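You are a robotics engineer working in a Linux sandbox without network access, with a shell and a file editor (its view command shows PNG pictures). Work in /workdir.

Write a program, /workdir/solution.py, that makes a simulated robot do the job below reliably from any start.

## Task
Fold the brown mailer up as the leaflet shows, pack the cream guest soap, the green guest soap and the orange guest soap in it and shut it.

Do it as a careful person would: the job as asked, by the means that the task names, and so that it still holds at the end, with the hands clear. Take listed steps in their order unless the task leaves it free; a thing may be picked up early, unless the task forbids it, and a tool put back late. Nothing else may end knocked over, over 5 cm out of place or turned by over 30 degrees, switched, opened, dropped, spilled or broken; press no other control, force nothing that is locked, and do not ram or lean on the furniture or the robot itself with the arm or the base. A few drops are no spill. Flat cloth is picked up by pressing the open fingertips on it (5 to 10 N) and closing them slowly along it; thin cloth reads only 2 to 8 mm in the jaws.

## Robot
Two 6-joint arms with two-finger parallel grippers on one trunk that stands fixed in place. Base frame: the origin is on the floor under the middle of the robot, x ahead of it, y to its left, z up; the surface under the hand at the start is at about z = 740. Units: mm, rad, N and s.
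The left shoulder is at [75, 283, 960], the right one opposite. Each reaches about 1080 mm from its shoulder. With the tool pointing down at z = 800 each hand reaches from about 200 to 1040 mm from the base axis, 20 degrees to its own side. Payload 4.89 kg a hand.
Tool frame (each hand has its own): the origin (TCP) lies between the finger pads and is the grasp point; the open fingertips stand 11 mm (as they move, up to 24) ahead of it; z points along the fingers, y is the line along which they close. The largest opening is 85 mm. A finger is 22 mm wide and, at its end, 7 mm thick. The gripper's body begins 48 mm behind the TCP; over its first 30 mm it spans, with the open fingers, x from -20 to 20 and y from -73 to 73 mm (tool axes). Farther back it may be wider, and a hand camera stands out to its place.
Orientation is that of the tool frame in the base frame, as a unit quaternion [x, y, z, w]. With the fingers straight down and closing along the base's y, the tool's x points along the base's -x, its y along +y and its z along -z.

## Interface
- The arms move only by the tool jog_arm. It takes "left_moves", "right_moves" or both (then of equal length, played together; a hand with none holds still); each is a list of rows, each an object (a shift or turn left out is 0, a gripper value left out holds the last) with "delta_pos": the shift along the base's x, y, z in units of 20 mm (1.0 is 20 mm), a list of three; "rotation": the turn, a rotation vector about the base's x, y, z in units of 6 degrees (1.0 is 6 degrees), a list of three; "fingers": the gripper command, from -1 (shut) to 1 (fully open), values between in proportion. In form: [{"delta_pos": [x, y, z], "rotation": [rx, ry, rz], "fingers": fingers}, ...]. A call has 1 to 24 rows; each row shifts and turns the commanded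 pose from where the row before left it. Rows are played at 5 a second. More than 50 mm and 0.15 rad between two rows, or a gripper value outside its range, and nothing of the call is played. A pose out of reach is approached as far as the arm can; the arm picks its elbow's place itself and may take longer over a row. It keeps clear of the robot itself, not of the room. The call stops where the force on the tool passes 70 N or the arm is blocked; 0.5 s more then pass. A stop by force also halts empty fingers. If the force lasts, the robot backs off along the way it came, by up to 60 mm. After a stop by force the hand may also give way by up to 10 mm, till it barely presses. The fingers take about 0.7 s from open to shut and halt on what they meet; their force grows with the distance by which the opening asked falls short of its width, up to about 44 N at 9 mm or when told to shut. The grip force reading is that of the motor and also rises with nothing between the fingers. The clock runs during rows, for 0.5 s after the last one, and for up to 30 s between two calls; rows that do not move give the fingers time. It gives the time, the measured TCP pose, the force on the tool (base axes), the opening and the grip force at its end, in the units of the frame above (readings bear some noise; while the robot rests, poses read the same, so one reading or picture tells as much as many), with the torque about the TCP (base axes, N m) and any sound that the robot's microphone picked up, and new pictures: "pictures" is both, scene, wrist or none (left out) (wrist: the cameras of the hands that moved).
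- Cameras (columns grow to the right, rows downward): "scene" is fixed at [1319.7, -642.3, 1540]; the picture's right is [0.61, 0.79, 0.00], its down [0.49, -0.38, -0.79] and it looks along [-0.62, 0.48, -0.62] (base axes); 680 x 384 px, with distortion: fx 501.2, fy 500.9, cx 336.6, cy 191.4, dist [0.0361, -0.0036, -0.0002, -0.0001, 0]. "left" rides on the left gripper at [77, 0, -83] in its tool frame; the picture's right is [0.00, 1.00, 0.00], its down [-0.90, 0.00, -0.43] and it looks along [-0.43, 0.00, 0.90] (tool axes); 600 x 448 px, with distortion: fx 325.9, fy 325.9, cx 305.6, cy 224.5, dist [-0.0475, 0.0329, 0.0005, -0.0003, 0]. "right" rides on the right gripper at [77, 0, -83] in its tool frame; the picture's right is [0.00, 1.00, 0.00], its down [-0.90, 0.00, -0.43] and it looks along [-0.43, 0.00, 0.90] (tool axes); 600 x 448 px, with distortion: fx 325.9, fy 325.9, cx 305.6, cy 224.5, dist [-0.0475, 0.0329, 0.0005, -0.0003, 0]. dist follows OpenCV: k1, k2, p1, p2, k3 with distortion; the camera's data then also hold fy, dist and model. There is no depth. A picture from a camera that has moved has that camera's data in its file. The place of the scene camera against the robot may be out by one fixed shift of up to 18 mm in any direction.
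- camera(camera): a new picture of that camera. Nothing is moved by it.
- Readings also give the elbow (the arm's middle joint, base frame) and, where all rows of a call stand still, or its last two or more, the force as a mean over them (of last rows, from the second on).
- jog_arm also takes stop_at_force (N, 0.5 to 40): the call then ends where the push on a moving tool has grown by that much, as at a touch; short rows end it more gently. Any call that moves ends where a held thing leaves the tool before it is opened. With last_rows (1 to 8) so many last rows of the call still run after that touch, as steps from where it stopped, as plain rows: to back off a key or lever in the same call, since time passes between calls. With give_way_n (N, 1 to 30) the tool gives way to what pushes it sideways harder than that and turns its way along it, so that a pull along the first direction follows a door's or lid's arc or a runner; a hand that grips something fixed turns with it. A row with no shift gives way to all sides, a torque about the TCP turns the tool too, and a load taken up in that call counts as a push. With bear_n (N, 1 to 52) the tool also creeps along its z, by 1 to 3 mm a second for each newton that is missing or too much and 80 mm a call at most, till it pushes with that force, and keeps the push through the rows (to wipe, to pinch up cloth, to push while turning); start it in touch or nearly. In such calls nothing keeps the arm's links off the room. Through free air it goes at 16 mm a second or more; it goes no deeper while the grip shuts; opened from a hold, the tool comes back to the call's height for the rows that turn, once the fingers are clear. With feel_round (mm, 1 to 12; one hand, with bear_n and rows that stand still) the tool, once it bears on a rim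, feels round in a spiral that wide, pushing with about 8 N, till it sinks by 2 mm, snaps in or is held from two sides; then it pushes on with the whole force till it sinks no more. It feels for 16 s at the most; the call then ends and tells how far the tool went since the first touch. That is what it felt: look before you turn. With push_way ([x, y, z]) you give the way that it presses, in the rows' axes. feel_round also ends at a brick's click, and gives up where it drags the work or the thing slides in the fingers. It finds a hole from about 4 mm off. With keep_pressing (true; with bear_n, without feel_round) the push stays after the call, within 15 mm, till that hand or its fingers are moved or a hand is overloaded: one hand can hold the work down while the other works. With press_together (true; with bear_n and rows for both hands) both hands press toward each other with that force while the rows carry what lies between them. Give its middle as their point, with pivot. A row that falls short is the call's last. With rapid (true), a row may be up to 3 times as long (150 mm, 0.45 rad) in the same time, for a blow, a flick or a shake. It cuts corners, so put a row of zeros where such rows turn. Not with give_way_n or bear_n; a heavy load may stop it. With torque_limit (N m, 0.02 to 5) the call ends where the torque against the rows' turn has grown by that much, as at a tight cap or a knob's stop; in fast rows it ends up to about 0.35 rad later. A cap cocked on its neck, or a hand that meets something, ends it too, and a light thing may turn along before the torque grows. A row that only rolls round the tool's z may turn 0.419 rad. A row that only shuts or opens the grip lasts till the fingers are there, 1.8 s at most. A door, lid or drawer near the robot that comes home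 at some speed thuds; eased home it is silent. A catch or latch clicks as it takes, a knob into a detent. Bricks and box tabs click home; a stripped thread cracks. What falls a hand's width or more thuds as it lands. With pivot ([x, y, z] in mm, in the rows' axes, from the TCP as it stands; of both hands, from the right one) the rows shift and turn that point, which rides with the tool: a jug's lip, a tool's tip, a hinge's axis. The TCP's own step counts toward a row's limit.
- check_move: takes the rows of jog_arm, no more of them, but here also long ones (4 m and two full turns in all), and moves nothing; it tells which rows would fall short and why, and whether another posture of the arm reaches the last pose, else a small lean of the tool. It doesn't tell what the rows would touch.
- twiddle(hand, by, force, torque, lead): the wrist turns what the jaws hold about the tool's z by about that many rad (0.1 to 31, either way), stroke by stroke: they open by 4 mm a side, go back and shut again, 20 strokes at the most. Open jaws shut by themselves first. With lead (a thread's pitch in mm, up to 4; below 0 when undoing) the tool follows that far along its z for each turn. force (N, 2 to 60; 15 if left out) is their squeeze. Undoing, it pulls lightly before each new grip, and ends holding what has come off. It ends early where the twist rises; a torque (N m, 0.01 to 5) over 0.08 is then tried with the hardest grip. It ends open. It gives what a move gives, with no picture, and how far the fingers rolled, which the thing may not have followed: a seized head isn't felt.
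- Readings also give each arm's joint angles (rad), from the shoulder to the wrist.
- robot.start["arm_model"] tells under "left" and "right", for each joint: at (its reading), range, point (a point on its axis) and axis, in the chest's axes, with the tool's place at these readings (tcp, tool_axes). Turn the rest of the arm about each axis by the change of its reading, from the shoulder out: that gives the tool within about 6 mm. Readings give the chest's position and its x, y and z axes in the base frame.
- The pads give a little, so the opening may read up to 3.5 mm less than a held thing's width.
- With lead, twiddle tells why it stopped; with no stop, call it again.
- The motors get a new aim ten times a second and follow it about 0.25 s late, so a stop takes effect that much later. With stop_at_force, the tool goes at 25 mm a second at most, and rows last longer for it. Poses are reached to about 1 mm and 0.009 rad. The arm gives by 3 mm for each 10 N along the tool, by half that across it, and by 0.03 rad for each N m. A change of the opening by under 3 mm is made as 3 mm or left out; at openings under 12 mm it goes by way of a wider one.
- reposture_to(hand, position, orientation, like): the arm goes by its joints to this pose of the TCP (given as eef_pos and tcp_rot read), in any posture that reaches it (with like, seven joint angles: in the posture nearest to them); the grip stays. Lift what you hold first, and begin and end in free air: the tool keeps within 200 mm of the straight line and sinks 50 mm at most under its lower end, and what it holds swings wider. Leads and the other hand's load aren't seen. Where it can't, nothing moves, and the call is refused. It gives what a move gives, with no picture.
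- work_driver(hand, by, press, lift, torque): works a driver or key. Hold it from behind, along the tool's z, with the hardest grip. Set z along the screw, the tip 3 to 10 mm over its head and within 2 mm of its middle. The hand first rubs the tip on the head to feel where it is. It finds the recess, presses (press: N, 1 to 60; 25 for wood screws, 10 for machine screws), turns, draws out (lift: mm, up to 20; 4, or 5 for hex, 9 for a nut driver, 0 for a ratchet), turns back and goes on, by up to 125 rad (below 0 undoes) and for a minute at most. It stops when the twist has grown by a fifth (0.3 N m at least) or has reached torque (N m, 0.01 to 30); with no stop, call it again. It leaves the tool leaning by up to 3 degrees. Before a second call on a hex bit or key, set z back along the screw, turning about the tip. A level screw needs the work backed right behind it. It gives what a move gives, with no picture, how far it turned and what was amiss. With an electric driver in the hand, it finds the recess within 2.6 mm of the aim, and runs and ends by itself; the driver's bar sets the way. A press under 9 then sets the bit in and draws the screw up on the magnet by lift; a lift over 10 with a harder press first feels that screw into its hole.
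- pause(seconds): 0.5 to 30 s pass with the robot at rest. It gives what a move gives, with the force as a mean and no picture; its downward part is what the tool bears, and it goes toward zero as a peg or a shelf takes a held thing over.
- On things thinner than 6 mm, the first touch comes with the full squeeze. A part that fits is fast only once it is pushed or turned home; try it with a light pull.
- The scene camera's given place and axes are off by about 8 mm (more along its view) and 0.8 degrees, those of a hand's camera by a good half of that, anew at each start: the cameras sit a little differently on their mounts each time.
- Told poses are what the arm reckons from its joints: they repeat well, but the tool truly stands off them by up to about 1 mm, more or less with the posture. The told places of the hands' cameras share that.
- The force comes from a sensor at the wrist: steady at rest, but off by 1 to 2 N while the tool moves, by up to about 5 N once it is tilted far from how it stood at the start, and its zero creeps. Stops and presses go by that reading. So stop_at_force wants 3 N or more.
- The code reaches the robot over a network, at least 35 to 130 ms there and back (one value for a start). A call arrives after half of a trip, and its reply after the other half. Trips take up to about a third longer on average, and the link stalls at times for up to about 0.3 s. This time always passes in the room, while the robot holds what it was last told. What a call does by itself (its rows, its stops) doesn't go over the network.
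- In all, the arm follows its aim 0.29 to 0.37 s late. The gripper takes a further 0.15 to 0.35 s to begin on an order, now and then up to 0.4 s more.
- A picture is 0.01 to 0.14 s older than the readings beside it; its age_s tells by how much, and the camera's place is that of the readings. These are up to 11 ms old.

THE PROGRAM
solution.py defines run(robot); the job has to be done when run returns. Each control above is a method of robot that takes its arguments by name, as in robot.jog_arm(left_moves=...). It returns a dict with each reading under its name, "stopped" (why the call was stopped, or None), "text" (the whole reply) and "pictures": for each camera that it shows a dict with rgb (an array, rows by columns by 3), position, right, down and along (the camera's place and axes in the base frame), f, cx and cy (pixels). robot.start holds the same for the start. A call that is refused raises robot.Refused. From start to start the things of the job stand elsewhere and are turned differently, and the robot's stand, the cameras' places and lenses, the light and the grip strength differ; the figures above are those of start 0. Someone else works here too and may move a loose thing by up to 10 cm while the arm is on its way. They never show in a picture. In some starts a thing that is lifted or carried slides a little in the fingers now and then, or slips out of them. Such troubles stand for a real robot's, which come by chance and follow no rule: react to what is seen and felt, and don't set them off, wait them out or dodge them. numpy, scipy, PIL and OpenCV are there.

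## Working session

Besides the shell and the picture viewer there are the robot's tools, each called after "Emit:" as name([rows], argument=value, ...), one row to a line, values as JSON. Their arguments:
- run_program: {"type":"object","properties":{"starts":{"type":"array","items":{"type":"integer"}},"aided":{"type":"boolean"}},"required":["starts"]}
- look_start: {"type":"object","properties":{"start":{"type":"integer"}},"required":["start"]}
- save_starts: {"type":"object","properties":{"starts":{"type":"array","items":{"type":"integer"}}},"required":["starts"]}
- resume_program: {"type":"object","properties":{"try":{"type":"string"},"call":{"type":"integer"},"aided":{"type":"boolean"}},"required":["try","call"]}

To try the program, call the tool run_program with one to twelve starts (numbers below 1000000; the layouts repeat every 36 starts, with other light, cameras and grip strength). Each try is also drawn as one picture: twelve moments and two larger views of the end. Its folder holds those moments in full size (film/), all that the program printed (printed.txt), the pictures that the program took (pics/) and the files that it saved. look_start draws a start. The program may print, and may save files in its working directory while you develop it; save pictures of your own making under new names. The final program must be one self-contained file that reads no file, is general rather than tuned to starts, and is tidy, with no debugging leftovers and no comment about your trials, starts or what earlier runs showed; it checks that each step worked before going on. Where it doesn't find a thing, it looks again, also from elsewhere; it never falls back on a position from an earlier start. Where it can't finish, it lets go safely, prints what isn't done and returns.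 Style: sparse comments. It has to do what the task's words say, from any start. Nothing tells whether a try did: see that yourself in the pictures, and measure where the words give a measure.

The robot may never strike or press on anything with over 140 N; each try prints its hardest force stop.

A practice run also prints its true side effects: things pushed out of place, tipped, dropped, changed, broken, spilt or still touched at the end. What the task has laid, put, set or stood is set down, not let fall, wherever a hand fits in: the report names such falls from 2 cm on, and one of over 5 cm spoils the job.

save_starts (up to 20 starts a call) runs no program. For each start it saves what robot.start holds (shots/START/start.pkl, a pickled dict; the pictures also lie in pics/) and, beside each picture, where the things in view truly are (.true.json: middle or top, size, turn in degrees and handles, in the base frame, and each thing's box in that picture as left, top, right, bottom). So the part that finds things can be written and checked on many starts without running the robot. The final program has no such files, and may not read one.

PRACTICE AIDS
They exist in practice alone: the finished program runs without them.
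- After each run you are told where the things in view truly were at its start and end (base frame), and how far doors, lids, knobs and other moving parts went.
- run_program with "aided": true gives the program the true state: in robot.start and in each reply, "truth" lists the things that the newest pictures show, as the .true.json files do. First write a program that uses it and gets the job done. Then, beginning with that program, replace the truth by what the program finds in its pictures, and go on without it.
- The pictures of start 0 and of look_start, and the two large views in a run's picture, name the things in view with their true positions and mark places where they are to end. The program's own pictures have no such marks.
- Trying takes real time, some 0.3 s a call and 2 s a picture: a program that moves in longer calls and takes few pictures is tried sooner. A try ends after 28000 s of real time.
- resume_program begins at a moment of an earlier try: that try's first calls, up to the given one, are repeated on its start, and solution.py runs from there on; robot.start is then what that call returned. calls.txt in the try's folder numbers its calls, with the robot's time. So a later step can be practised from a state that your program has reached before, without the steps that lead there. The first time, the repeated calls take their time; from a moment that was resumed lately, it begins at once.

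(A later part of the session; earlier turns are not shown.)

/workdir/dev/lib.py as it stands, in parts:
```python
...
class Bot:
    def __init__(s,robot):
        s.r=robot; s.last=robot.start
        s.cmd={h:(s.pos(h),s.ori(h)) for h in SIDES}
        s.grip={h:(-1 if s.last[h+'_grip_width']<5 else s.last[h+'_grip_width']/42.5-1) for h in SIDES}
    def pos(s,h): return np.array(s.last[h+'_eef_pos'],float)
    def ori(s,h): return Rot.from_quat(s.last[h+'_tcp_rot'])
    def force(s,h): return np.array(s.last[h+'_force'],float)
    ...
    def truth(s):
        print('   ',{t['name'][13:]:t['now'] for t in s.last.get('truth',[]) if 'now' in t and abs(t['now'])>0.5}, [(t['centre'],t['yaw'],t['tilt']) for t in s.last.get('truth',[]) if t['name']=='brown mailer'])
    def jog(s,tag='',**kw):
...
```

View /workdir/start0/pics/000_scene.png

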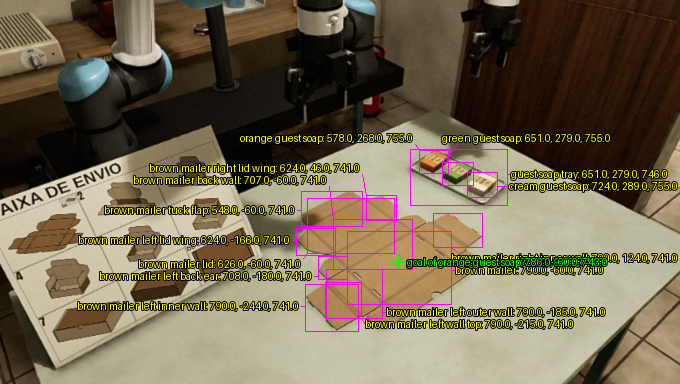

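```bash
mkdir -p /workdir/dev && cd /workdir && cat > dev/rig.py <<'EOF'
import numpy as np
from scipy.spatial.transform import Rotation as Rot
np.set_printoptions(precision=1, suppress=True, linewidth=170)
DOWN = Rot.from_quat([0, 1, 0, 0])
HANDS = ('left', 'right')
def V(*a): return np.array(a, float)
def cs(a): return np.cos(np.radians(a)), np.sin(np.radians(a))
def tip_length(w): return np.sqrt(57.5**2 - (w/2 - 5.7)**2) - 33.2
def attitude(yaw, lx, ly):
    return Rot.from_rotvec(np.radians([-ly, lx, 0])) * Rot.from_euler('z', yaw, degrees=True) * DOWN
def tcp(w):
    R = attitude(*w[3:6])
    return w[:3] - tip_length(max(w[6],0)) * R.apply([0, 0, 1]), R
def turned(w, deg):
    c, s = cs(deg)
    return V(c*w[0]-s*w[1], s*w[0]+c*w[1], w[2], w[3]+deg, c*w[4]-s*w[5], s*w[4]+c*w[5], w[6])
class Rig:
    def __init__(s, robot, yaws=(0,0), grips=None):
        s.robot, s.last = robot, robot.start
        s.origin, s.yaw = np.zeros(3), 0.
        s.aim = {h: V(0,0,0,y,0,0,s.last[h+'_grip_width']) for h,y in zip(HANDS,yaws)}
        for i,h in enumerate(HANDS):
            if grips: s.aim[h][6]=grips[i]
            elif s.aim[h][6]<3: s.aim[h][6]=0
            s.aim[h] = s.measured(h)
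    def measured(s, h):
        R = Rot.from_quat(s.last[h+'_tcp_rot']); z = R.apply([0,0,1])
        lean = -z[:2] / max(np.hypot(*z[:2]),1e-9) * np.degrees(np.arccos(np.clip(-z[2],-1,1)))
        yaw = np.degrees((attitude(0,*lean).inv()*R).as_rotvec()[2]) * -1
        old = s.aim[h]
        return V(*(np.array(s.last[h+'_eef_pos']) + tip_length(max(old[6],0))*z), old[3]+(yaw-old[3]+180)%360-180, *lean, old[6])
    def world(s, w):
        w = turned(np.array(w,float), s.yaw); w[:3] += s.origin; return w
    def local(s, w):
        w = np.array(w,float); w[:3] -= s.origin; return turned(w, -s.yaw)
    def here(s,h): return s.local(s.aim[h])
    def force(s,h): return turned(V(*s.last[h+'_force'],0,0,0,0),-s.yaw)[:3]
    def show(s,tag):
        L=s.last
        print(f"{tag:9s} t={L['time']:.0f}",*[f"{h[0].upper()}{s.local(s.measured(h))[:3]} F{s.force(h)} w{L[h+'_grip_width']:.1f}" for h in HANDS],(L['stopped'] or '')[:80], ('SOUND '+str(L.get('sound'))) if L.get('sound') else '')
    def truth(s):
        T=s.last.get('truth',[])
        nm=lambda n:n[13:].replace('left ','R.').replace('right ','L.').replace(' wall','').replace(' ear','E').replace('lid wing','wing').replace('tuck ','')
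        print('     ',' '.join(f"{nm(t['name'])}={t['now']:.0f}" for t in T if 'now' in t and abs(t['now'])>0.5), [(np.round(t['centre'],1).tolist(),t['yaw'],t['tilt']) for t in T if t['name']=='brown mailer'])
    def go(s, tag='', left=None, right=None, step=40, turn=8, settle=0, pictures=None, **kw):
        paths = {h: [s.aim[h]]+[s.world(w) for w in p] for h,p in zip(HANDS,(left,right)) if p is not None}
        n = max(map(len, paths.values()))
        ways = {h:[p[0]] for h,p in paths.items()}
        for i in range(1,n):
            seg = {h:(p[min(i-1,len(p)-1)],p[min(i,len(p)-1)]) for h,p in paths.items()}
            k = max(1,*[int(np.ceil(max(np.linalg.norm(tcp(b)[0]-tcp(a)[0])/step, np.linalg.norm([abs(b[3]-a[3])*1.05,np.linalg.norm(b[4:6]-a[4:6])*1.3])/turn)-1e-6)) for a,b in seg.values()])
            for h,(a,b) in seg.items(): ways[h] += [a+(b-a)*j/k for j in range(1,k+1)]
        rows={}
        for h,ws in ways.items():
            ws += [ws[-1]]*settle
            P=[tcp(w) for w in ws]
            rows[h]=[dict(delta_pos=((b[0]-a[0])/20).tolist(), rotation=((b[1]*a[1].inv()).as_rotvec(degrees=True)/6).tolist(), fingers=float(np.clip((w[6]-43.1)/42.3,-1,1))) for a,b,w in zip(P,P[1:],ws[1:])]
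        N=len(next(iter(rows.values())))
        for a in range(0,N,24):
            extra = dict(pictures=pictures) if pictures and a+24>=N else {}
            s.last = s.robot.jog_arm(**{h+'_moves':r[a:a+24] for h,r in rows.items()},**kw,**extra)
            for h in ways: s.aim[h]=ways[h][min(a+24,N)]
            if s.last['stopped']:
                for h in HANDS: s.aim[h]=s.measured(h)
                break
        s.show(tag)
        if pictures: s.truth()
        return s.last['stopped']
EOF
cat > solution.py <<'EOF'
import sys; sys.path.insert(0,'/workdir/dev')
from rig import *
def run(robot):
    b=Rig(robot); b.origin=V(740,-60,740)
    print(robot.start.keys())
    H=lambda z:(25,-30,z,90,15,-20,0)
    F=lambda x,z,lx=0:(x-11,0,z,0,lx,0,0)
    b.go('over',left=[F(-275,120)],right=[H(120)],pictures='both')
    b.go('down',left=[F(-275,8)],right=[H(15)])
    b.go('down',left=[F(-275,0)],right=[H(-8)],step=8,settle=2)
    for x in (-268,-266,-264,-262): b.go('in',left=[F(x,0)],settle=2)
    def arc(a,pre,dz):
        c,s=cs(a); r=208.5-pre
        return F(-56.5-r*c,max(0,r*s-dz))
    for a in (3,8,15,25,35):
        b.go('arc%d'%a,left=[arc(a-2,3+a*.05,0),arc(a,3+a*.05,0)],step=10,settle=2,pictures='wrist')
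    b.go('back',left=[arc(a,3,0) for a in (25,15)]+[F(-275,54)],step=15,pictures='both')
EOF
python3 -c "
import sys; sys.path.insert(0,'dev')
from rig import *
import pickle
class R: start=pickle.load(open('shots/1/start.pkl','rb'))
b=Rig(R); print(b.aim)
w=V(1,2,3,130,20,-10,0); P,Q=tcp(w); b.last=dict(left_tcp_rot=Q.as_quat(),left_eef_pos=P); b.aim['left']=w; print(b.measured('left'))
print(R.start.keys())
"
```

```text
{'left': array([ 636.8,  400. , 1053.9,   -0.1,   -0. ,   -0. ,   85.2]), 'right': array([ 630. , -152. ,  985.3,    0. ,   -0. ,   -0. ,   85.2])}
[  1.   2.   3. 130.  20. -10.   0.]
dict_keys(['stopped', 'text', 'time', 'left_eef_pos', 'left_tcp_rot', 'left_force', 'left_ft_torque', 'left_grip_width', 'left_gripper_force', 'left_joint angles', 'left_elbow', 'right_eef_pos', 'right_tcp_rot', 'right_force', 'right_ft_torque', 'right_grip_width', 'right_gripper_force', 'right_joint angles', 'right_elbow', 'chest position', 'chest axes', 'pictures', 'arm_model'])
```

Emit:
run_program(starts=[1], aided=true)

```text
start 1: the program ran to its end; ended at 23 s after 13 calls; force stops 0; side effects: parcel is still touched; picture: runs/013_start1/film.png
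truly, at the start (base frame, mm): brown mailer middle [740.0, -60.0, 741.0], turned 90.0 degrees; cream guest soap middle [869.0, 247.0, 755.0], turned 45.0 degrees; brown mailer inside top [736.0, -60.0, 743.0], turned 90.0 degrees; green guest soap middle [819.0, 301.0, 755.0], turned 40.0 degrees; orange guest soap middle [769.0, 355.0, 755.0], turned 44.0 degrees; brown mailer left back ear middle [658.0, -180.0, 741.0], turned to 0.0 degrees (shut 90.0, open 0.0); brown mailer left lid wing middle [574.0, -166.0, 741.0], turned to 0.0 degrees (shut 90.0, open 0.0); brown mailer back wall middle [657.0, -60.0, 741.0], turned to -0.0 degrees (shut 90.0, open 0.0); brown mailer lid middle [576.0, -60.0, 741.0], turned to -0.0 degrees (shut 90.0, open 0.0); brown mailer left outer wall middle [740.0, -185.0, 741.0], turned to -0.0 degrees (shut 90.0, open 0.0); brown mailer left wall top middle [740.0, -215.0, 741.0], turned to 0.0 degrees (shut 90.0, open 0.0); brown mailer left inner wall middle [740.0, -244.0, 741.0], turned to 0.0 degrees (shut 90.0, open 0.0); brown mailer tuck flap middle [498.0, -60.0, 741.0], turned to -0.0 degrees (shut 90.0, open 0.0); brown mailer left front ear middle [822.0, -180.0, 741.0], turned to -0.0 degrees (shut 90.0, open 0.0); brown mailer right lid wing middle [574.0, 46.0, 741.0], turned to 0.0 degrees (shut 90.0, open 0.0); brown mailer front wall middle [823.0, -60.0, 741.0], turned to 0.0 degrees (shut 90.0, open 0.0)
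truly, at the end (base frame, mm): brown mailer middle [742.0, -60.0, 741.0], turned 90.0 degrees; cream guest soap middle [869.0, 247.0, 755.0], turned 45.0 degrees; brown mailer inside top [738.0, -60.0, 743.0], turned 90.0 degrees; green guest soap middle [819.0, 301.0, 755.0], turned 40.0 degrees; orange guest soap middle [769.0, 355.0, 755.0], turned 44.0 degrees; brown mailer front wall middle [825.0, -60.0, 742.0], turned to 0.3 degrees (shut 90.0, open 0.0); brown mailer tuck flap middle [500.0, -60.0, 750.0], turned to 0.6 degrees (shut 90.0, open 0.0); brown mailer left outer wall middle [742.0, -185.0, 742.0], turned to 0.1 degrees (shut 90.0, open 0.0); brown mailer left front ear middle [824.0, -180.0, 742.0], turned to 0.1 degrees (shut 90.0, open 0.0); brown mailer back wall middle [659.0, -60.0, 741.0], turned to -0.0 degrees (shut 90.0, open 0.0); brown mailer left back ear middle [661.0, -180.0, 741.0], turned to 0.0 degrees (shut 90.0, open 0.0); brown mailer lid middle [578.0, -60.0, 745.0], turned to 3.4 degrees (shut 90.0, open 0.0); brown mailer left inner wall middle [742.0, -244.0, 742.0], turned to -0.0 degrees (shut 90.0, open 0.0); brown mailer right front ear middle [824.0, 59.0, 742.0], turned to 0.0 degrees (shut 90.0, open 0.0); brown mailer right outer wall middle [742.0, 65.0, 742.0], turned to 0.0 degrees (shut 90.0, open 0.0); brown mailer right lid wing middle [576.0, 46.0, 745.0], turned to -0.0 degrees (shut 90.0, open 0.0)
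truly, parts that move: brown mailer left back ear turns from 90 (shut) to 0 (open) degrees: 0 at the start, 0 to 0 on the way, 0 at the end; brown mailer left lid wing turns from 90 (shut) to 0 (open) degrees: 0 at the start, 0 to 0 on the way, 0 at the end; brown mailer back wall turns from 90 (shut) to 0 (open) degrees: -0 at the start, -0 to 12.5 on the way, -0 at the end; brown mailer lid turns from 90 (shut) to 0 (open) degrees: -0 at the start, -0 to 14.5 on the way, 3.4 at the end; brown mailer left outer wall turns from 90 (shut) to 0 (open) degrees: -0 at the start, -0 to 0.1 on the way, 0.1 at the end; brown mailer left wall top turns from 90 (shut) to 0 (open) degrees: 0 at the start, 0 to 0 on the way, -0 at the end; brown mailer left inner wall turns from 90 (shut) to 0 (open) degrees: 0 at the start, 0 to 0 on the way, -0 at the end; brown mailer tuck flap turns from 90 (shut) to 0 (open) degrees: -0 at the start, -0 to 4.5 on the way, 0.6 at the end
dict_keys(['stopped', 'text', 'time', 'left_eef_pos', 'left_tcp_rot', 'left_force', 'left_ft_torque', 'left_grip_width', 'left_gripper_force', 'left_joint angles', 'left_elbow', 'right_eef_pos', 'right_tcp_rot', 'right_force', 'right_ft_torque', 'right_grip_width', 'right_gripper_force', 'right_joint angles', 'right_elbow', 'chest position', 'chest axes', 'truth', 'pictures', 'arm_model'])
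over      t=4 L[-286.9   -0.9  119.4] F[0. 1. 0.] w0.0 R[ 25.  -29.9 119.5] F[ 0.8 -2.2  0.7] w0.0  
       [([740.0, -60.0, 741.0], 90.0, 0)]
down      t=5 L[-286.8   -0.7    7.9] F[-0.4  0.3 -0.1] w0.0 R[ 25.2 -29.8  15.2] F[ 1.4 -2.   0.1] w0.0  
down      t=7 L[-287.1    0.1    0.2] F[0.  0.1 0.7] w0.0 R[ 25.7 -29.7   6.6] F[-8.3 -2.8 32.2] w0.0  
in        t=9 L[-279.7   -0.5   -0.1] F[-0.6 -0.8 -0.4] w0.0 R[ 25.8 -29.7   6.6] F[-8.3 -2.6 32.5] w0.0  
in        t=10 L[-277.5   -0.3   -0.3] F[-0.2  0.1  0.6] w0.0 R[ 25.8 -29.7   6.6] F[-7.9 -2.8 32.6] w0.0  
in        t=11 L[-277.2   -0.    -0.1] F[-3.8  0.2  0.2] w0.0 R[ 26.  -29.7   6.6] F[-7.3 -2.6 31.6] w0.0  
in        t=12 L[-276.2   -0.7   -0.3] F[-8.1  1.4  1.5] w0.0 R[ 27.1 -29.9   6.6] F[-3.5 -2.  31.1] w0.0  
arc3      t=14 L[-275.5   -0.4    9.7] F[-7.2  0.  -0.9] w0.0 R[ 27.3 -29.9   6.6] F[-3.1 -1.8 30.9] w0.0  
      lid=2 back=1 [([742.0, -60.0, 741.0], 90.0, 0)]
arc8      t=16 L[-273.5   -0.3   27.8] F[-6.4  1.3 -0.7] w0.0 R[ 27.5 -29.9   6.6] F[-2.7 -1.6 30.7] w0.0  
      lid=5 back=4 [([742.0, -60.0, 741.0], 90.0, 0)]
arc15     t=17 L[-268.3   -0.4   52.2] F[-8.7  1.9  0.7] w0.0 R[ 27.7 -29.9   6.7] F[-2.  -2.  30.9] w0.0  
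      flap=2 lid=9 back=8 [([742.0, -60.0, 741.0], 90.0, 0)]
arc25     t=19 L[-255.8   -0.6   85.9] F[-5.6  1.2  0.2] w0.0 R[ 27.7 -30.    6.5] F[-2.1 -2.1 30.6] w0.0  
      flap=4 back=12 lid=14 [([742.0, -60.0, 741.0], 90.0, 0)]
arc35     t=21 L[-235.1   -0.6  116.5] F[-0.3 -0.3 -0.3] w0.0 R[ 27.9 -30.1   6.5] F[-1.9 -2.1 31. ] w0.0  
      flap=1 lid=3 [([742.0, -60.0, 741.0], 90.0, 0)]
back      t=23 L[-286.6   -0.    53.6] F[ 0.4  0.9 -0.4] w0.0 R[ 27.9 -30.1   6.5] F[-1.6 -2.1 30.5] w0.0  
      flap=1 lid=3 [([742.0, -60.0, 741.0], 90.0, 0)]
```

```bash
cd /workdir && cat > solution.py <<'EOF'
import sys; sys.path.insert(0,'/workdir/dev')
from rig import *
def run(robot):
    b=Rig(robot); b.origin=V(740,-60,740)
    H=lambda z:(25,-30,z,90,15,-20,0)
    def F(x,z,be,w=60):
        c,s=cs(be); return (x+w/2*c,0,z+w/2*s,-90,-be,0,w)
    b.go('over',left=[F(-275,120,6)],right=[H(120)])
    b.go('down',left=[F(-275,8,6)],right=[H(15)])
    b.go('down',left=[F(-275,0.4,6)],right=[H(-8)],step=8,settle=2)
    for x in (-268,-264,-262): b.go('in',left=[F(x,0.4,6)],settle=2)
    def arc(a,r,be):
        c,s=cs(a)
        return F(-56.5-r*c,r*s+0.4,be)
    for a in (8,15,22,28):
        b.go('arc%d'%a,left=[arc(a-3,205.5-a*.05,6),arc(a,205.5-a*.05,6)],step=15,settle=2,pictures='wrist')
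    b.go('back',left=[arc(a,206,6) for a in (20,10)]+[F(-280,34,6),F(-280,12,45)],step=15,pictures='both')
    b.go('down',left=[F(-280,4,45)],settle=2)
    for x in (-262,-256,-250): b.go('in',left=[F(x,4,45)],settle=2)
    for a in (15,25,35,55,75,90,103):
        b.go('arc%d'%a,left=[arc(a-8,192,45),arc(a,192,45)],settle=2,pictures='wrist')
    b.go('back',left=[arc(a,195,45) for a in (85,65,45)]+[F(-260,160,45)],pictures='both')
EOF
```

```text
(no output)
```

Emit:
run_program(starts=[1], aided=true)

```text
start 1: the program ran to its end; ended at 39 s after 23 calls; force stops 0; side effects: parcel is still touched; picture: runs/014_start1/film.png
truly, at the start (base frame, mm): brown mailer middle [740.0, -60.0, 741.0], turned 90.0 degrees; cream guest soap middle [869.0, 247.0, 755.0], turned 45.0 degrees; brown mailer inside top [736.0, -60.0, 743.0], turned 90.0 degrees; green guest soap middle [819.0, 301.0, 755.0], turned 40.0 degrees; orange guest soap middle [769.0, 355.0, 755.0], turned 44.0 degrees; brown mailer left back ear middle [658.0, -180.0, 741.0], turned to 0.0 degrees (shut 90.0, open 0.0); brown mailer left lid wing middle [574.0, -166.0, 741.0], turned to 0.0 degrees (shut 90.0, open 0.0); brown mailer back wall middle [657.0, -60.0, 741.0], turned to -0.0 degrees (shut 90.0, open 0.0); brown mailer lid middle [576.0, -60.0, 741.0], turned to -0.0 degrees (shut 90.0, open 0.0); brown mailer left outer wall middle [740.0, -185.0, 741.0], turned to -0.0 degrees (shut 90.0, open 0.0); brown mailer left wall top middle [740.0, -215.0, 741.0], turned to 0.0 degrees (shut 90.0, open 0.0); brown mailer left inner wall middle [740.0, -244.0, 741.0], turned to 0.0 degrees (shut 90.0, open 0.0); brown mailer tuck flap middle [498.0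, -60.0, 741.0], turned to -0.0 degrees (shut 90.0, open 0.0); brown mailer left front ear middle [822.0, -180.0, 741.0], turned to -0.0 degrees (shut 90.0, open 0.0); brown mailer right lid wing middle [574.0, 46.0, 741.0], turned to 0.0 degrees (shut 90.0, open 0.0); brown mailer front wall middle [823.0, -60.0, 741.0], turned to 0.0 degrees (shut 90.0, open 0.0)
truly, at the end (base frame, mm): brown mailer middle [741.0, -60.0, 741.0], turned 90.0 degrees; cream guest soap middle [869.0, 247.0, 755.0], turned 45.0 degrees; brown mailer inside top [737.0, -60.0, 743.0], turned 90.0 degrees; green guest soap middle [819.0, 301.0, 755.0], turned 40.0 degrees; orange guest soap middle [769.0, 355.0, 755.0], turned 44.0 degrees; brown mailer front wall middle [824.0, -60.0, 741.0], turned to 0.1 degrees (shut 90.0, open 0.0); brown mailer left outer wall middle [741.0, -185.0, 742.0], turned to 0.0 degrees (shut 90.0, open 0.0); brown mailer left front ear middle [823.0, -180.0, 742.0], turned to 0.0 degrees (shut 90.0, open 0.0); brown mailer back wall middle [658.0, -60.0, 742.0], turned to 0.0 degrees (shut 90.0, open 0.0); brown mailer left wall top middle [741.0, -215.0, 742.0], turned to -0.0 degrees (shut 90.0, open 0.0); brown mailer left back ear middle [660.0, -180.0, 742.0], turned to 0.0 degrees (shut 90.0, open 0.0); brown mailer left inner wall middle [741.0, -244.0, 742.0], turned to -0.0 degrees (shut 90.0, open 0.0); brown mailer right front ear middle [823.0, 60.0, 742.0], turned to 0.0 degrees (shut 90.0, open 0.0); brown mailer right outer wall middle [741.0, 65.0, 742.0], turned to 0.0 degrees (shut 90.0, open 0.0); brown mailer tuck flap middle [499.0, -60.0, 742.0], turned to -0.1 degrees (shut 90.0, open 0.0); brown mailer right back ear middle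 [659.0, 59.0, 742.0], turned to -0.0 degrees (shut 90.0, open 0.0)
truly, parts that move: brown mailer left back ear turns from 90 (shut) to 0 (open) degrees: 0 at the start, 0 to 0 on the way, 0 at the end; brown mailer left lid wing turns from 90 (shut) to 0 (open) degrees: 0 at the start, 0 to 0 on the way, 0 at the end; brown mailer back wall turns from 90 (shut) to 0 (open) degrees: -0 at the start, -0 to -0 on the way, 0 at the end; brown mailer lid turns from 90 (shut) to 0 (open) degrees: -0 at the start, -0 to -0 on the way, 0 at the end; brown mailer left outer wall turns from 90 (shut) to 0 (open) degrees: -0 at the start, -0 to -0 on the way, 0 at the end; brown mailer left wall top turns from 90 (shut) to 0 (open) degrees: 0 at the start, 0 to 0 on the way, -0 at the end; brown mailer left inner wall turns from 90 (shut) to 0 (open) degrees: 0 at the start, 0 to 0 on the way, -0 at the end; brown mailer tuck flap turns from 90 (shut) to 0 (open) degrees: -0 at the start, -0.1 to -0 on the way, -0.1 at the end
0  
in        t=11 L[-232.6   -0.3    5.8] F[-3.2  1.1  4.1] w60.0 R[ 25.9 -30.    6.7] F[-7.1 -2.5 31.4] w0.0  
arc8      t=13 L[-229.8    0.3   31.8] F[-0.1  0.2 -0.6] w58.8 R[ 25.9 -29.9   6.7] F[-7.4 -2.8 31.5] w0.0  
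       [([740.0, -60.0, 741.0], 90.0, 0)]
arc15     t=15 L[-224.8   -0.1   56.5] F[ 0.3  0.  -0.3] w58.8 R[ 26.  -29.9   6.7] F[-7.1 -2.2 31.7] w0.0  
       [([740.0, -60.0, 741.0], 90.0, 0)]
arc22     t=16 L[-216.5   -0.1   80. ] F[-0.5  0.4 -1.2] w58.8 R[ 26.  -29.9   6.7] F[-7.3 -2.5 31.9] w0.0  
       [([740.0, -60.0, 741.0], 90.0, 0)]
arc28     t=18 L[-207.6   -0.4   99.4] F[-0.4  0.1 -0.9] w58.8 R[ 26.1 -29.9   6.7] F[-6.7 -2.3 31.5] w0.0  
       [([740.0, -60.0, 741.0], 90.0, 0)]
back      t=21 L[-259.4    0.2   33.1] F[0.  1.5 0. ] w58.8 R[ 26.2 -29.9   6.7] F[-6.7 -2.2 31.1] w0.0  
       [([741.0, -60.0, 741.0], 90.0, 0)]
down      t=22 L[-259.3    0.2   24.9] F[-0.3  1.3 -0.4] w58.8 R[ 26.2 -29.9   6.7] F[-6.6 -2.3 31.6] w0.0  
in        t=24 L[-241.6   -0.2   25.8] F[-2.2  2.2  2.2] w59.3 R[ 26.2 -29.9   6.6] F[-6.3 -2.6 31.3] w0.0  
in        t=25 L[-235.4   -0.3   25.9] F[-1.7  0.4  2.5] w59.3 R[ 26.2 -29.9   6.6] F[-6.  -2.2 31.4] w0.0  
in        t=26 L[-231.7   -0.2   27. ] F[-9.2  2.5  6.9] w60.0 R[ 26.4 -29.9   6.6] F[-5.4 -2.2 31. ] w0.0  
arc15     t=28 L[-221.5   -0.1   71.1] F[-0.5  1.4 -1.3] w58.8 R[ 26.4 -29.9   6.6] F[-5.9 -2.1 31.4] w0.0  
       [([741.0, -60.0, 741.0], 90.0, 0)]
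arc25     t=29 L[-210.     0.1  102.8] F[-1.   0.5 -1.1] w58.8 R[ 26.5 -29.9   6.6] F[-5.7 -2.3 31.4] w0.0  
       [([741.0, -60.0, 741.0], 90.0, 0)]
arc35     t=30 L[-192.7   -0.   131.7] F[-0.5  0.6 -0.5] w58.8 R[ 26.5 -29.9   6.6] F[-5.7 -2.3 31.2] w0.0  
       [([741.0, -60.0, 741.0], 90.0, 0)]
arc55     t=32 L[-145.6   -0.   179.1] F[-0.6  1.1 -1. ] w58.8 R[ 26.6 -29.9   6.6] F[-5.7 -2.3 31.3] w0.0  
       [([741.0, -60.0, 741.0], 90.0, 0)]
arc75     t=34 L[-85.2   0.3 206.7] F[-0.3  0.8 -0.3] w58.8 R[ 26.6 -29.9   6.6] F[-5.6 -1.9 31.3] w0.0  
       [([741.0, -60.0, 741.0], 90.0, 0)]
arc90     t=35 L[-35.7   0.1 213.3] F[-1.2  1.2 -0.7] w58.8 R[ 26.6 -29.9   6.6] F[-5.3 -2.1 31.2] w0.0  
       [([741.0, -60.0, 741.0], 90.0, 0)]
arc103    t=37 L[  7.6   0.3 208.5] F[-0.4  1.1 -0.6] w58.8 R[ 26.7 -29.9   6.6] F[-5.4 -2.  31.5] w0.0  
       [([741.0, -60.0, 741.0], 90.0, 0)]
back      t=39 L[-239.4    0.2  180.7] F[-0.1  1.1 -0.5] w58.8 R[ 26.7 -29.9   6.6] F[-5.3 -2.7 31.6] w0.0  
       [([741.0, -60.0, 741.0], 90.0, 0)]
```

```bash
cd /workdir && head -12 runs/014_start1/printed.txt; ls runs/014_start1/pics | head -40; cat runs/014_start1/calls.txt | head -12
```

```text
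over      t=3 L[-245.6    0.   122.2] F[-0.4  0.7 -0.6] w61.2 R[ 24.6 -30.1 119.6] F[ 1.1 -1.5  0.7] w0.0  
down      t=4 L[-245.5   -0.2   10.9] F[0.8 0.7 0.1] w61.2 R[ 25.3 -29.8  14.9] F[ 1.  -1.6  0.6] w0.0  
down      t=7 L[-245.5   -0.1    3.6] F[-1.2  0.   0. ] w61.2 R[ 25.7 -30.    6.7] F[-8.3 -2.4 31.9] w0.0  
in        t=8 L[-238.5    0.1    3.3] F[-0.5  0.  -0.1] w61.7 R[ 25.7 -30.    6.7] F[-7.9 -2.7 31.9] w0.0  
in        t=10 L[-235.    -0.2    5.1] F[-2.3  0.7  4.7] w60.0 R[ 25.8 -30.    6.7] F[-7.6 -2.5 31.4] w0.0  
in        t=11 L[-232.6   -0.3    5.8] F[-3.2  1.1  4.1] w60.0 R[ 25.9 -30.    6.7] F[-7.1 -2.5 31.4] w0.0  
arc8      t=13 L[-229.8    0.3   31.8] F[-0.1  0.2 -0.6] w58.8 R[ 25.9 -29.9   6.7] F[-7.4 -2.8 31.5] w0.0  
       [([740.0, -60.0, 741.0], 90.0, 0)]
arc15     t=15 L[-224.8   -0.1   56.5] F[ 0.3  0.  -0.3] w58.8 R[ 26.  -29.9   6.7] F[-7.1 -2.2 31.7] w0.0  
       [([740.0, -60.0, 741.0], 90.0, 0)]
arc22     t=16 L[-216.5   -0.1   80. ] F[-0.5  0.4 -1.2] w58.8 R[ 26.  -29.9   6.7] F[-7.3 -2.5 31.9] w0.0  
       [([740.0, -60.0, 741.0], 90.0, 0)]
000_left.json
000_left.png
000_right.json
000_right.png
000_scene.json
000_scene.png
008_left.json
008_left.png
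010_left.json
010_left.png
011_left.json
011_left.png
012_left.json
012_left.png
013_left.json
013_left.png
013_scene.json
013_scene.png
019_left.json
019_left.png
020_left.json
020_left.png
021_left.json
021_left.png
022_left.json
022_left.png
024_left.json
024_left.png
025_left.json
025_left.png
026_left.json
026_left.png
027_left.json
027_left.png
027_scene.json
027_scene.png
1 3.3 s jog_arm
2 4.5 s jog_arm
3 7.0 s jog_arm
4 8.3 s jog_arm
5 10.2 s jog_arm
6 11.4 s jog_arm
7 13.1 s jog_arm
8 14.6 s jog_arm
9 16.0 s jog_arm
10 17.5 s jog_arm
11 21.0 s jog_arm
12 22.3 s jog_arm
```

```bash
cd /workdir && cat > solution.py <<'EOF'
import sys; sys.path.insert(0,'/workdir/dev')
from rig import *
def run(robot):
    b=Rig(robot); b.origin=V(740,-60,740)
    H=lambda z:(25,-30,z,90,15,-20,0)
    def F(x,z,be,w=50):
        c,s=cs(be); return (x+w/2*c,0,z+w/2*s,-90,-be,0,w)
    X=lambda x,z:(x-11,0,z,0,0,0,0)
    b.go('over',left=[X(-275,120),X(-275,8)],right=[H(120),H(15)])
    b.go('down',left=[X(-275,-1),X(-261,-1)],right=[H(-8)],step=6,settle=2)
    def arc(a,r):
        c,s=cs(a)
        return -56.5-r*c,r*s
    b.go('lift',left=[X(*arc(a,205-a*.05)) for a in (2,5,10,15,20,25,29)],step=15,settle=2,pictures='wrist')
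    b.go('back',left=[X(*arc(a,206)) for a in (20,10)]+[X(-280,34),F(-285,20,45)],step=25,pictures='wrist')
    b.go('down',left=[F(-280,3.5,45)],settle=2)
    for x in (-258,-250): b.go('in',left=[F(x,3.5,45)],settle=2)
    for a in (15,25,35,55,75,90,103):
        b.go('arc%d'%a,left=[F(*arc(a-8,192),45),F(*arc(a,192),45)],pictures='wrist')
    b.go('back',left=[F(*arc(a,195),45) for a in (85,65,45)]+[F(-260,160,45)],pictures='both')
EOF
```

```text
(no output)
```

Emit:
run_program(starts=[1], aided=true)

```text
start 1: the program ran to its end; ended at 30 s after 15 calls; force stops 0; side effects: parcel is still touched; picture: runs/015_start1/film.png
truly, at the start (base frame, mm): brown mailer middle [740.0, -60.0, 741.0], turned 90.0 degrees; cream guest soap middle [869.0, 247.0, 755.0], turned 45.0 degrees; brown mailer inside top [736.0, -60.0, 743.0], turned 90.0 degrees; green guest soap middle [819.0, 301.0, 755.0], turned 40.0 degrees; orange guest soap middle [769.0, 355.0, 755.0], turned 44.0 degrees; brown mailer left back ear middle [658.0, -180.0, 741.0], turned to 0.0 degrees (shut 90.0, open 0.0); brown mailer left lid wing middle [574.0, -166.0, 741.0], turned to 0.0 degrees (shut 90.0, open 0.0); brown mailer back wall middle [657.0, -60.0, 741.0], turned to -0.0 degrees (shut 90.0, open 0.0); brown mailer lid middle [576.0, -60.0, 741.0], turned to -0.0 degrees (shut 90.0, open 0.0); brown mailer left outer wall middle [740.0, -185.0, 741.0], turned to -0.0 degrees (shut 90.0, open 0.0); brown mailer left wall top middle [740.0, -215.0, 741.0], turned to 0.0 degrees (shut 90.0, open 0.0); brown mailer left inner wall middle [740.0, -244.0, 741.0], turned to 0.0 degrees (shut 90.0, open 0.0); brown mailer tuck flap middle [498.0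, -60.0, 741.0], turned to -0.0 degrees (shut 90.0, open 0.0); brown mailer left front ear middle [822.0, -180.0, 741.0], turned to -0.0 degrees (shut 90.0, open 0.0); brown mailer right lid wing middle [574.0, 46.0, 741.0], turned to 0.0 degrees (shut 90.0, open 0.0); brown mailer front wall middle [823.0, -60.0, 741.0], turned to 0.0 degrees (shut 90.0, open 0.0)
truly, at the end (base frame, mm): brown mailer middle [747.0, -61.0, 741.0], turned 90.0 degrees; cream guest soap middle [869.0, 247.0, 755.0], turned 45.0 degrees; brown mailer inside top [743.0, -61.0, 743.0], turned 90.0 degrees; green guest soap middle [819.0, 301.0, 755.0], turned 40.0 degrees; orange guest soap middle [769.0, 355.0, 755.0], turned 44.0 degrees; brown mailer front wall middle [829.0, -61.0, 742.0], turned to 0.4 degrees (shut 90.0, open 0.0); brown mailer left outer wall middle [746.0, -186.0, 742.0], turned to 1.0 degrees (shut 90.0, open 0.0); brown mailer left front ear middle [828.0, -180.0, 742.0], turned to 0.1 degrees (shut 90.0, open 0.0); brown mailer back wall middle [663.0, -60.0, 743.0], turned to 2.5 degrees (shut 90.0, open 0.0); brown mailer left wall top middle [746.0, -215.0, 742.0], turned to -0.0 degrees (shut 90.0, open 0.0); brown mailer left back ear middle [665.0, -180.0, 743.0], turned to 0.1 degrees (shut 90.0, open 0.0); brown mailer left inner wall middle [746.0, -245.0, 743.0], turned to -0.0 degrees (shut 90.0, open 0.0); brown mailer tuck flap middle [511.0, -60.0, 785.0], turned to 0.7 degrees (shut 90.0, open 0.0); brown mailer right outer wall middle [747.0, 64.0, 742.0], turned to 0.0 degrees (shut 90.0, open 0.0); brown mailer right front ear middle [828.0, 59.0, 742.0], turned to 0.0 degrees (shut 90.0, open 0.0); brown mailer right back ear middle [665.0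, 59.0, 743.0], turned to 0.0 degrees (shut 90.0, open 0.0)
truly, parts that move: brown mailer left back ear turns from 90 (shut) to 0 (open) degrees: 0 at the start, 0 to 0.1 on the way, 0.1 at the end; brown mailer left lid wing turns from 90 (shut) to 0 (open) degrees: 0 at the start, 0 to 0.2 on the way, 0.2 at the end; brown mailer back wall turns from 90 (shut) to 0 (open) degrees: -0 at the start, -0 to 15.3 on the way, 2.5 at the end; brown mailer lid turns from 90 (shut) to 0 (open) degrees: -0 at the start, -0 to 47.1 on the way, 15.3 at the end; brown mailer left outer wall turns from 90 (shut) to 0 (open) degrees: -0 at the start, -0 to 1 on the way, 1 at the end; brown mailer left wall top turns from 90 (shut) to 0 (open) degrees: 0 at the start, 0 to 0 on the way, -0 at the end; brown mailer left inner wall turns from 90 (shut) to 0 (open) degrees: 0 at the start, 0 to 0 on the way, -0 at the end; brown mailer tuck flap turns from 90 (shut) to 0 (open) degrees: -0 at the start, -0 to 10.1 on the way, 0.7 at the end
over      t=4 L[-286.7   -0.8    8.5] F[ 0.1 -0.2 -0.3] w0.0 R[ 25.  -29.3  15.1] F[ 1.2 -1.6  0.2] w0.0  
down      t=6 L[-275.8    0.1   -0.3] F[-10.4   1.6   2.5] w0.0 R[ 26.9 -30.3   6.5] F[-4.2 -3.2 30.7] w0.0  
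lift      t=10 L[-248.5   -0.3   99.5] F[-4.9  1.3  2. ] w0.0 R[ 27.3 -30.3   6.5] F[-3.2 -3.2 30.8] w0.0  
      flap=5 back=15 lid=17 [([742.0, -60.0, 741.0], 90.0, 0)]
back      t=14 L[-268.3    0.2   38.2] F[-0.9  0.3 -0.4] w49.7 R[ 27.4 -30.4   6.5] F[-3.  -3.3 31.3] w0.0  
      flap=1 lid=1 [([742.0, -60.0, 741.0], 90.0, 0)]
down      t=16 L[-263.8   -0.1   21.6] F[-0.3  0.7 -0.7] w49.7 R[ 27.4 -30.3   6.5] F[-3.4 -3.1 31.1] w0.0  
in        t=17 L[-243.9    0.    22.2] F[-8.7  1.3 -0.9] w51.6 R[ 27.5 -30.3   6.3] F[-0.8 -2.7 30.4] w0.0  
in        t=19 L[-239.2   -0.5   21.4] F[-15.7   3.6   0.2] w53.3 R[ 29.7 -30.7   6.5] F[ 5.1 -2.8 28.3] w0.0  
arc15     t=20 L[-231.1   -0.    68.7] F[-14.8   4.1   3.1] w52.8 R[ 30.2 -30.7   6.5] F[ 6.8 -3.2 27.2] w0.0  
      flap=8 R.outer=1 lid=15 back=1 [([747.0, -61.0, 741.0], 90.0, 0)]
arc25     t=21 L[-217.5   -0.   101.1] F[-11.7   3.5   3.7] w51.6 R[ 30.2 -30.7   6.5] F[ 6.9 -2.7 27.5] w0.0  
      flap=10 R.outer=1 lid=24 back=3 [([747.0, -61.0, 741.0], 90.0, 0)]
arc35     t=22 L[-198.8   -0.1  130.3] F[-5.7  3.4  2. ] w50.9 R[ 30.4 -30.6   6.6] F[ 6.4 -2.9 28.7] w0.0  
      flap=8 R.outer=1 back=6 lid=34 [([747.0, -61.0, 741.0], 90.0, 0)]
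arc55     t=23 L[-150.5   -0.4  175.1] F[-1.6  2.1 -1. ] w49.9 R[ 30.4 -30.6   6.6] F[ 5.7 -2.6 29.2] w0.0  
      flap=6 R.outer=1 back=15 lid=47 [([747.0, -61.0, 741.0], 90.0, 0)]
arc75     t=24 L[-90.   -0.3 204.2] F[-0.6  1.3 -0.7] w49.7 R[ 30.3 -30.6   6.6] F[ 6.1 -2.6 29.4] w0.0  
      R.outer=1 back=2 lid=15 [([747.0, -61.0, 741.0], 90.0, 0)]
arc90     t=26 L[-40.2  -0.4 210.6] F[-1.1  1.9 -0.5] w49.7 R[ 30.3 -30.6   6.6] F[ 5.3 -2.5 29.5] w0.0  
      R.outer=1 back=2 lid=15 [([747.0, -61.0, 741.0], 90.0, 0)]
arc103    t=27 L[  3.5  -0.1 205.5] F[-0.7  1.2 -0.3] w49.7 R[ 30.3 -30.6   6.6] F[ 5.5 -2.8 28.9] w0.0  
      R.outer=1 back=2 lid=15 [([747.0, -61.0, 741.0], 90.0, 0)]
back      t=30 L[-242.4   -0.3  178. ] F[ 0.1  1.6 -1.4] w49.7 R[ 30.2 -30.6   6.6] F[ 5.1 -2.7 28.9] w0.0  
      R.outer=1 back=2 flap=1 [([747.0, -61.0, 741.0], 90.0, 0)]
```

```bash
cd /workdir && cat > solution.py <<'EOF'
import sys; sys.path.insert(0,'/workdir/dev')
from rig import *
def run(robot):
    b=Rig(robot); b.origin=V(740,-60,740)
    H=lambda z:(25,-30,z,90,15,-20,0)
    def X(x,z,be=0):
        c,s=cs(be); return (x-11*c,0,z-11*s,0,-be,0,0)
    b.go('over',left=[X(-275,120),X(-275,8)],right=[H(120),H(15)])
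    b.go('down',left=[X(-275,-1),X(-261,-1)],right=[H(-10)],step=6,settle=2)
    def arc(a,r):
        c,s=cs(a)
        return -56.5-r*c,r*s
    b.go('lift',left=[X(*arc(a,205-a*.05)) for a in (2,5,10,15,20,25,29,32)],step=15,settle=2,pictures='wrist')
    b.go('back',left=[X(*arc(a,206)) for a in (20,10)]+[X(-275,20),X(-275,-1),X(-261,-1)],step=15,settle=2,pictures='wrist')
    b.go('l2',left=[X(*arc(4,204.5),5),X(*arc(8,203),20)],step=12,settle=2,pictures='wrist')
    b.go('l2',left=[X(*arc(11,200),45)],step=12,settle=2,pictures='wrist')
    b.go('l2',left=[X(*arc(12,190),45)],step=12,settle=2,pictures='wrist')
    for a in (25,35,55,75,90,103):
        b.go('arc%d'%a,left=[X(*arc(a-8,190),45),X(*arc(a,190),45)],pictures='wrist')
    b.go('back',left=[X(*arc(a,195),45) for a in (85,65,45)]+[X(-260,160,45)],pictures='both')
EOF
```

```text
(no output)
```

Emit:
run_program(starts=[1], aided=true)

```text
start 1: the program ran to its end; ended at 28 s after 14 calls; force stops 0; side effects: parcel is still touched; picture: runs/016_start1/film.png
truly, at the start (base frame, mm): brown mailer middle [740.0, -60.0, 741.0], turned 90.0 degrees; cream guest soap middle [869.0, 247.0, 755.0], turned 45.0 degrees; brown mailer inside top [736.0, -60.0, 743.0], turned 90.0 degrees; green guest soap middle [819.0, 301.0, 755.0], turned 40.0 degrees; orange guest soap middle [769.0, 355.0, 755.0], turned 44.0 degrees; brown mailer left back ear middle [658.0, -180.0, 741.0], turned to 0.0 degrees (shut 90.0, open 0.0); brown mailer left lid wing middle [574.0, -166.0, 741.0], turned to 0.0 degrees (shut 90.0, open 0.0); brown mailer back wall middle [657.0, -60.0, 741.0], turned to -0.0 degrees (shut 90.0, open 0.0); brown mailer lid middle [576.0, -60.0, 741.0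], turned to -0.0 degrees (shut 90.0, open 0.0); brown mailer left outer wall middle [740.0, -185.0, 741.0], turned to -0.0 degrees (shut 90.0, open 0.0); brown mailer left wall top middle [740.0, -215.0, 741.0], turned to 0.0 degrees (shut 90.0, open 0.0); brown mailer left inner wall middle [740.0, -244.0, 741.0], turned to 0.0 degrees (shut 90.0, open 0.0); brown mailer tuck flap middle [498.0, -60.0, 741.0], turned to -0.0 degrees (shut 90.0, open 0.0); brown mailer left front ear middle [822.0, -180.0, 741.0], turned to -0.0 degrees (shut 90.0, open 0.0); brown mailer right lid wing middle [574.0, 46.0, 741.0], turned to 0.0 degrees (shut 90.0, open 0.0); brown mailer front wall middle [823.0, -60.0, 741.0], turned to 0.0 degrees (shut 90.0, open 0.0)
truly, at the end (base frame, mm): brown mailer middle [743.0, -60.0, 741.0], turned 90.0 degrees; cream guest soap middle [869.0, 247.0, 755.0], turned 45.0 degrees; brown mailer inside top [739.0, -60.0, 743.0], turned 90.0 degrees; green guest soap middle [819.0, 301.0, 755.0], turned 40.0 degrees; orange guest soap middle [769.0, 355.0, 755.0], turned 44.0 degrees; brown mailer front wall middle [825.0, -60.0, 742.0], turned to 0.2 degrees (shut 90.0, open 0.0); brown mailer left outer wall middle [742.0, -185.0, 742.0], turned to 0.4 degrees (shut 90.0, open 0.0); brown mailer left front ear middle [824.0, -180.0, 742.0], turned to 0.1 degrees (shut 90.0, open 0.0); brown mailer tuck flap middle [552.0, -60.0, 869.0], turned to 1.5 degrees (shut 90.0, open 0.0); brown mailer back wall middle [665.0, -60.0, 758.0], turned to 38.7 degrees (shut 90.0, open 0.0); brown mailer left wall top middle [742.0, -215.0, 742.0], turned to -0.0 degrees (shut 90.0, open 0.0); brown mailer left back ear middle [666.0, -180.0, 757.0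], turned to 0.0 degrees (shut 90.0, open 0.0); brown mailer left inner wall middle [742.0, -244.0, 742.0], turned to -0.0 degrees (shut 90.0, open 0.0); brown mailer right front ear middle [824.0, 59.0, 742.0], turned to 0.0 degrees (shut 90.0, open 0.0); brown mailer right outer wall middle [743.0, 65.0, 742.0], turned to 0.0 degrees (shut 90.0, open 0.0); brown mailer lid middle [606.0, -60.0, 814.0], turned to 6.6 degrees (shut 90.0, open 0.0)
truly, parts that move: brown mailer left back ear turns from 90 (shut) to 0 (open) degrees: 0 at the start, 0 to 0 on the way, 0 at the end; brown mailer left lid wing turns from 90 (shut) to 0 (open) degrees: 0 at the start, 0 to 0 on the way, -0 at the end; brown mailer back wall turns from 90 (shut) to 0 (open) degrees: -0 at the start, -0 to 90 on the way, 38.7 at the end; brown mailer lid turns from 90 (shut) to 0 (open) degrees: -0 at the start, -0 to 19.7 on the way, 6.6 at the end; brown mailer left outer wall turns from 90 (shut) to 0 (open) degrees: -0 at the start, -0 to 0.4 on the way, 0.4 at the end; brown mailer left wall top turns from 90 (shut) to 0 (open) degrees: 0 at the start, 0 to 0 on the way, -0 at the end; brown mailer left inner wall turns from 90 (shut) to 0 (open) degrees: 0 at the start, 0 to 0 on the way, -0 at the end; brown mailer tuck flap turns from 90 (shut) to 0 (open) degrees: -0 at the start, -0 to 3.2 on the way, 1.5 at the end
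over      t=4 L[-287.    -1.1    8.4] F[-0.7 -0.2  0.1] w0.0 R[ 24.9 -29.3  14.9] F[ 1.2 -1.7  0.1] w0.0  
down      t=7 L[-276.    -0.    -0.3] F[-8.6  1.1  3.2] w0.0 R[ 26.8 -30.    6.6] F[-4.9 -2.8 35.6] w0.0  
lift      t=11 L[-240.9   -0.8  107.8] F[-0.1  0.7 -0.3] w0.0 R[ 27.2 -30.    6.6] F[-4.6 -2.9 35.7] w0.0  
      flap=1 lid=3 [([742.0, -60.0, 741.0], 90.0, 0)]
back      t=14 L[-275.    -0.3   -0.3] F[-10.9   0.8   3.4] w0.0 R[ 27.3 -29.7   6.5] F[-3.4 -2.5 35. ] w0.0  
      lid=3 [([742.0, -60.0, 741.0], 90.0, 0)]
l2        t=16 L[-268.4   -0.4   25.1] F[-1.2  0.1 -0.9] w0.0 R[ 27.4 -29.7   6.5] F[-3.8 -2.5 35.5] w0.0  
      lid=9 back=3 [([742.0, -60.0, 741.0], 90.0, 0)]
l2        t=18 L[-261.5   -0.2   30.3] F[-0.7  1.  -0.3] w0.0 R[ 27.5 -29.7   6.5] F[-3.1 -2.6 35.5] w0.0  
      flap=1 lid=10 back=5 [([742.0, -60.0, 741.0], 90.0, 0)]
l2        t=20 L[-250.7   -0.2   31.6] F[-2.3  1.2 -1.2] w0.0 R[ 27.5 -29.7   6.5] F[-3.  -2.7 35.5] w0.0  
      flap=1 lid=11 back=6 [([742.0, -60.0, 741.0], 90.0, 0)]
arc25     t=21 L[-236.9   -0.9   72.4] F[-0.8  2.2 -2.4] w0.0 R[ 27.5 -29.7   6.5] F[-3.3 -2.5 35.2] w0.0  
      flap=3 lid=17 back=13 [([742.0, -60.0, 741.0], 90.0, 0)]
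arc35     t=22 L[-220.5   -0.5  101.6] F[-0.6  2.3 -2. ] w0.0 R[ 27.6 -29.7   6.5] F[-3.4 -2.4 35.8] w0.0  
      flap=3 lid=18 back=21 [([742.0, -60.0, 741.0], 90.0, 0)]
arc55     t=23 L[-174.3   -0.6  147.8] F[-2.2  1.5 -2. ] w0.0 R[ 27.6 -29.7   6.5] F[-3.2 -2.6 35.6] w0.0  
      flap=3 lid=20 back=40 [([742.0, -60.0, 741.0], 90.0, 0)]
arc75     t=24 L[-114.3   -0.1  176.6] F[-1.8  1.9 -0.7] w0.0 R[ 27.6 -29.7   6.5] F[-3.1 -2.4 35.7] w0.0  
      flap=3 lid=19 back=60 [([742.0, -60.0, 741.0], 90.0, 0)]
arc90     t=25 L[-65.1  -0.8 182.5] F[-2.   0.6  0.1] w0.0 R[ 27.6 -29.7   6.5] F[-3.3 -2.5 36.1] w0.0  
      flap=3 lid=18 back=76 [([742.0, -60.0, 741.0], 90.0, 0)]
arc103    t=26 L[-22.3  -0.3 177.7] F[-2.2  0.5  0. ] w0.0 R[ 27.6 -29.7   6.5] F[-3.  -2.3 35.7] w0.0  
      flap=3 lid=17 back=90 [([742.0, -60.0, 741.0], 90.0, 0)]
back      t=28 L[-268.1   -0.1  152.2] F[-0.2  1.1 -0.5] w0.0 R[ 27.7 -29.7   6.5] F[-2.3 -2.6 34.6] w0.0  
      flap=2 back=39 lid=7 [([743.0, -60.0, 741.0], 90.0, 0)]
```

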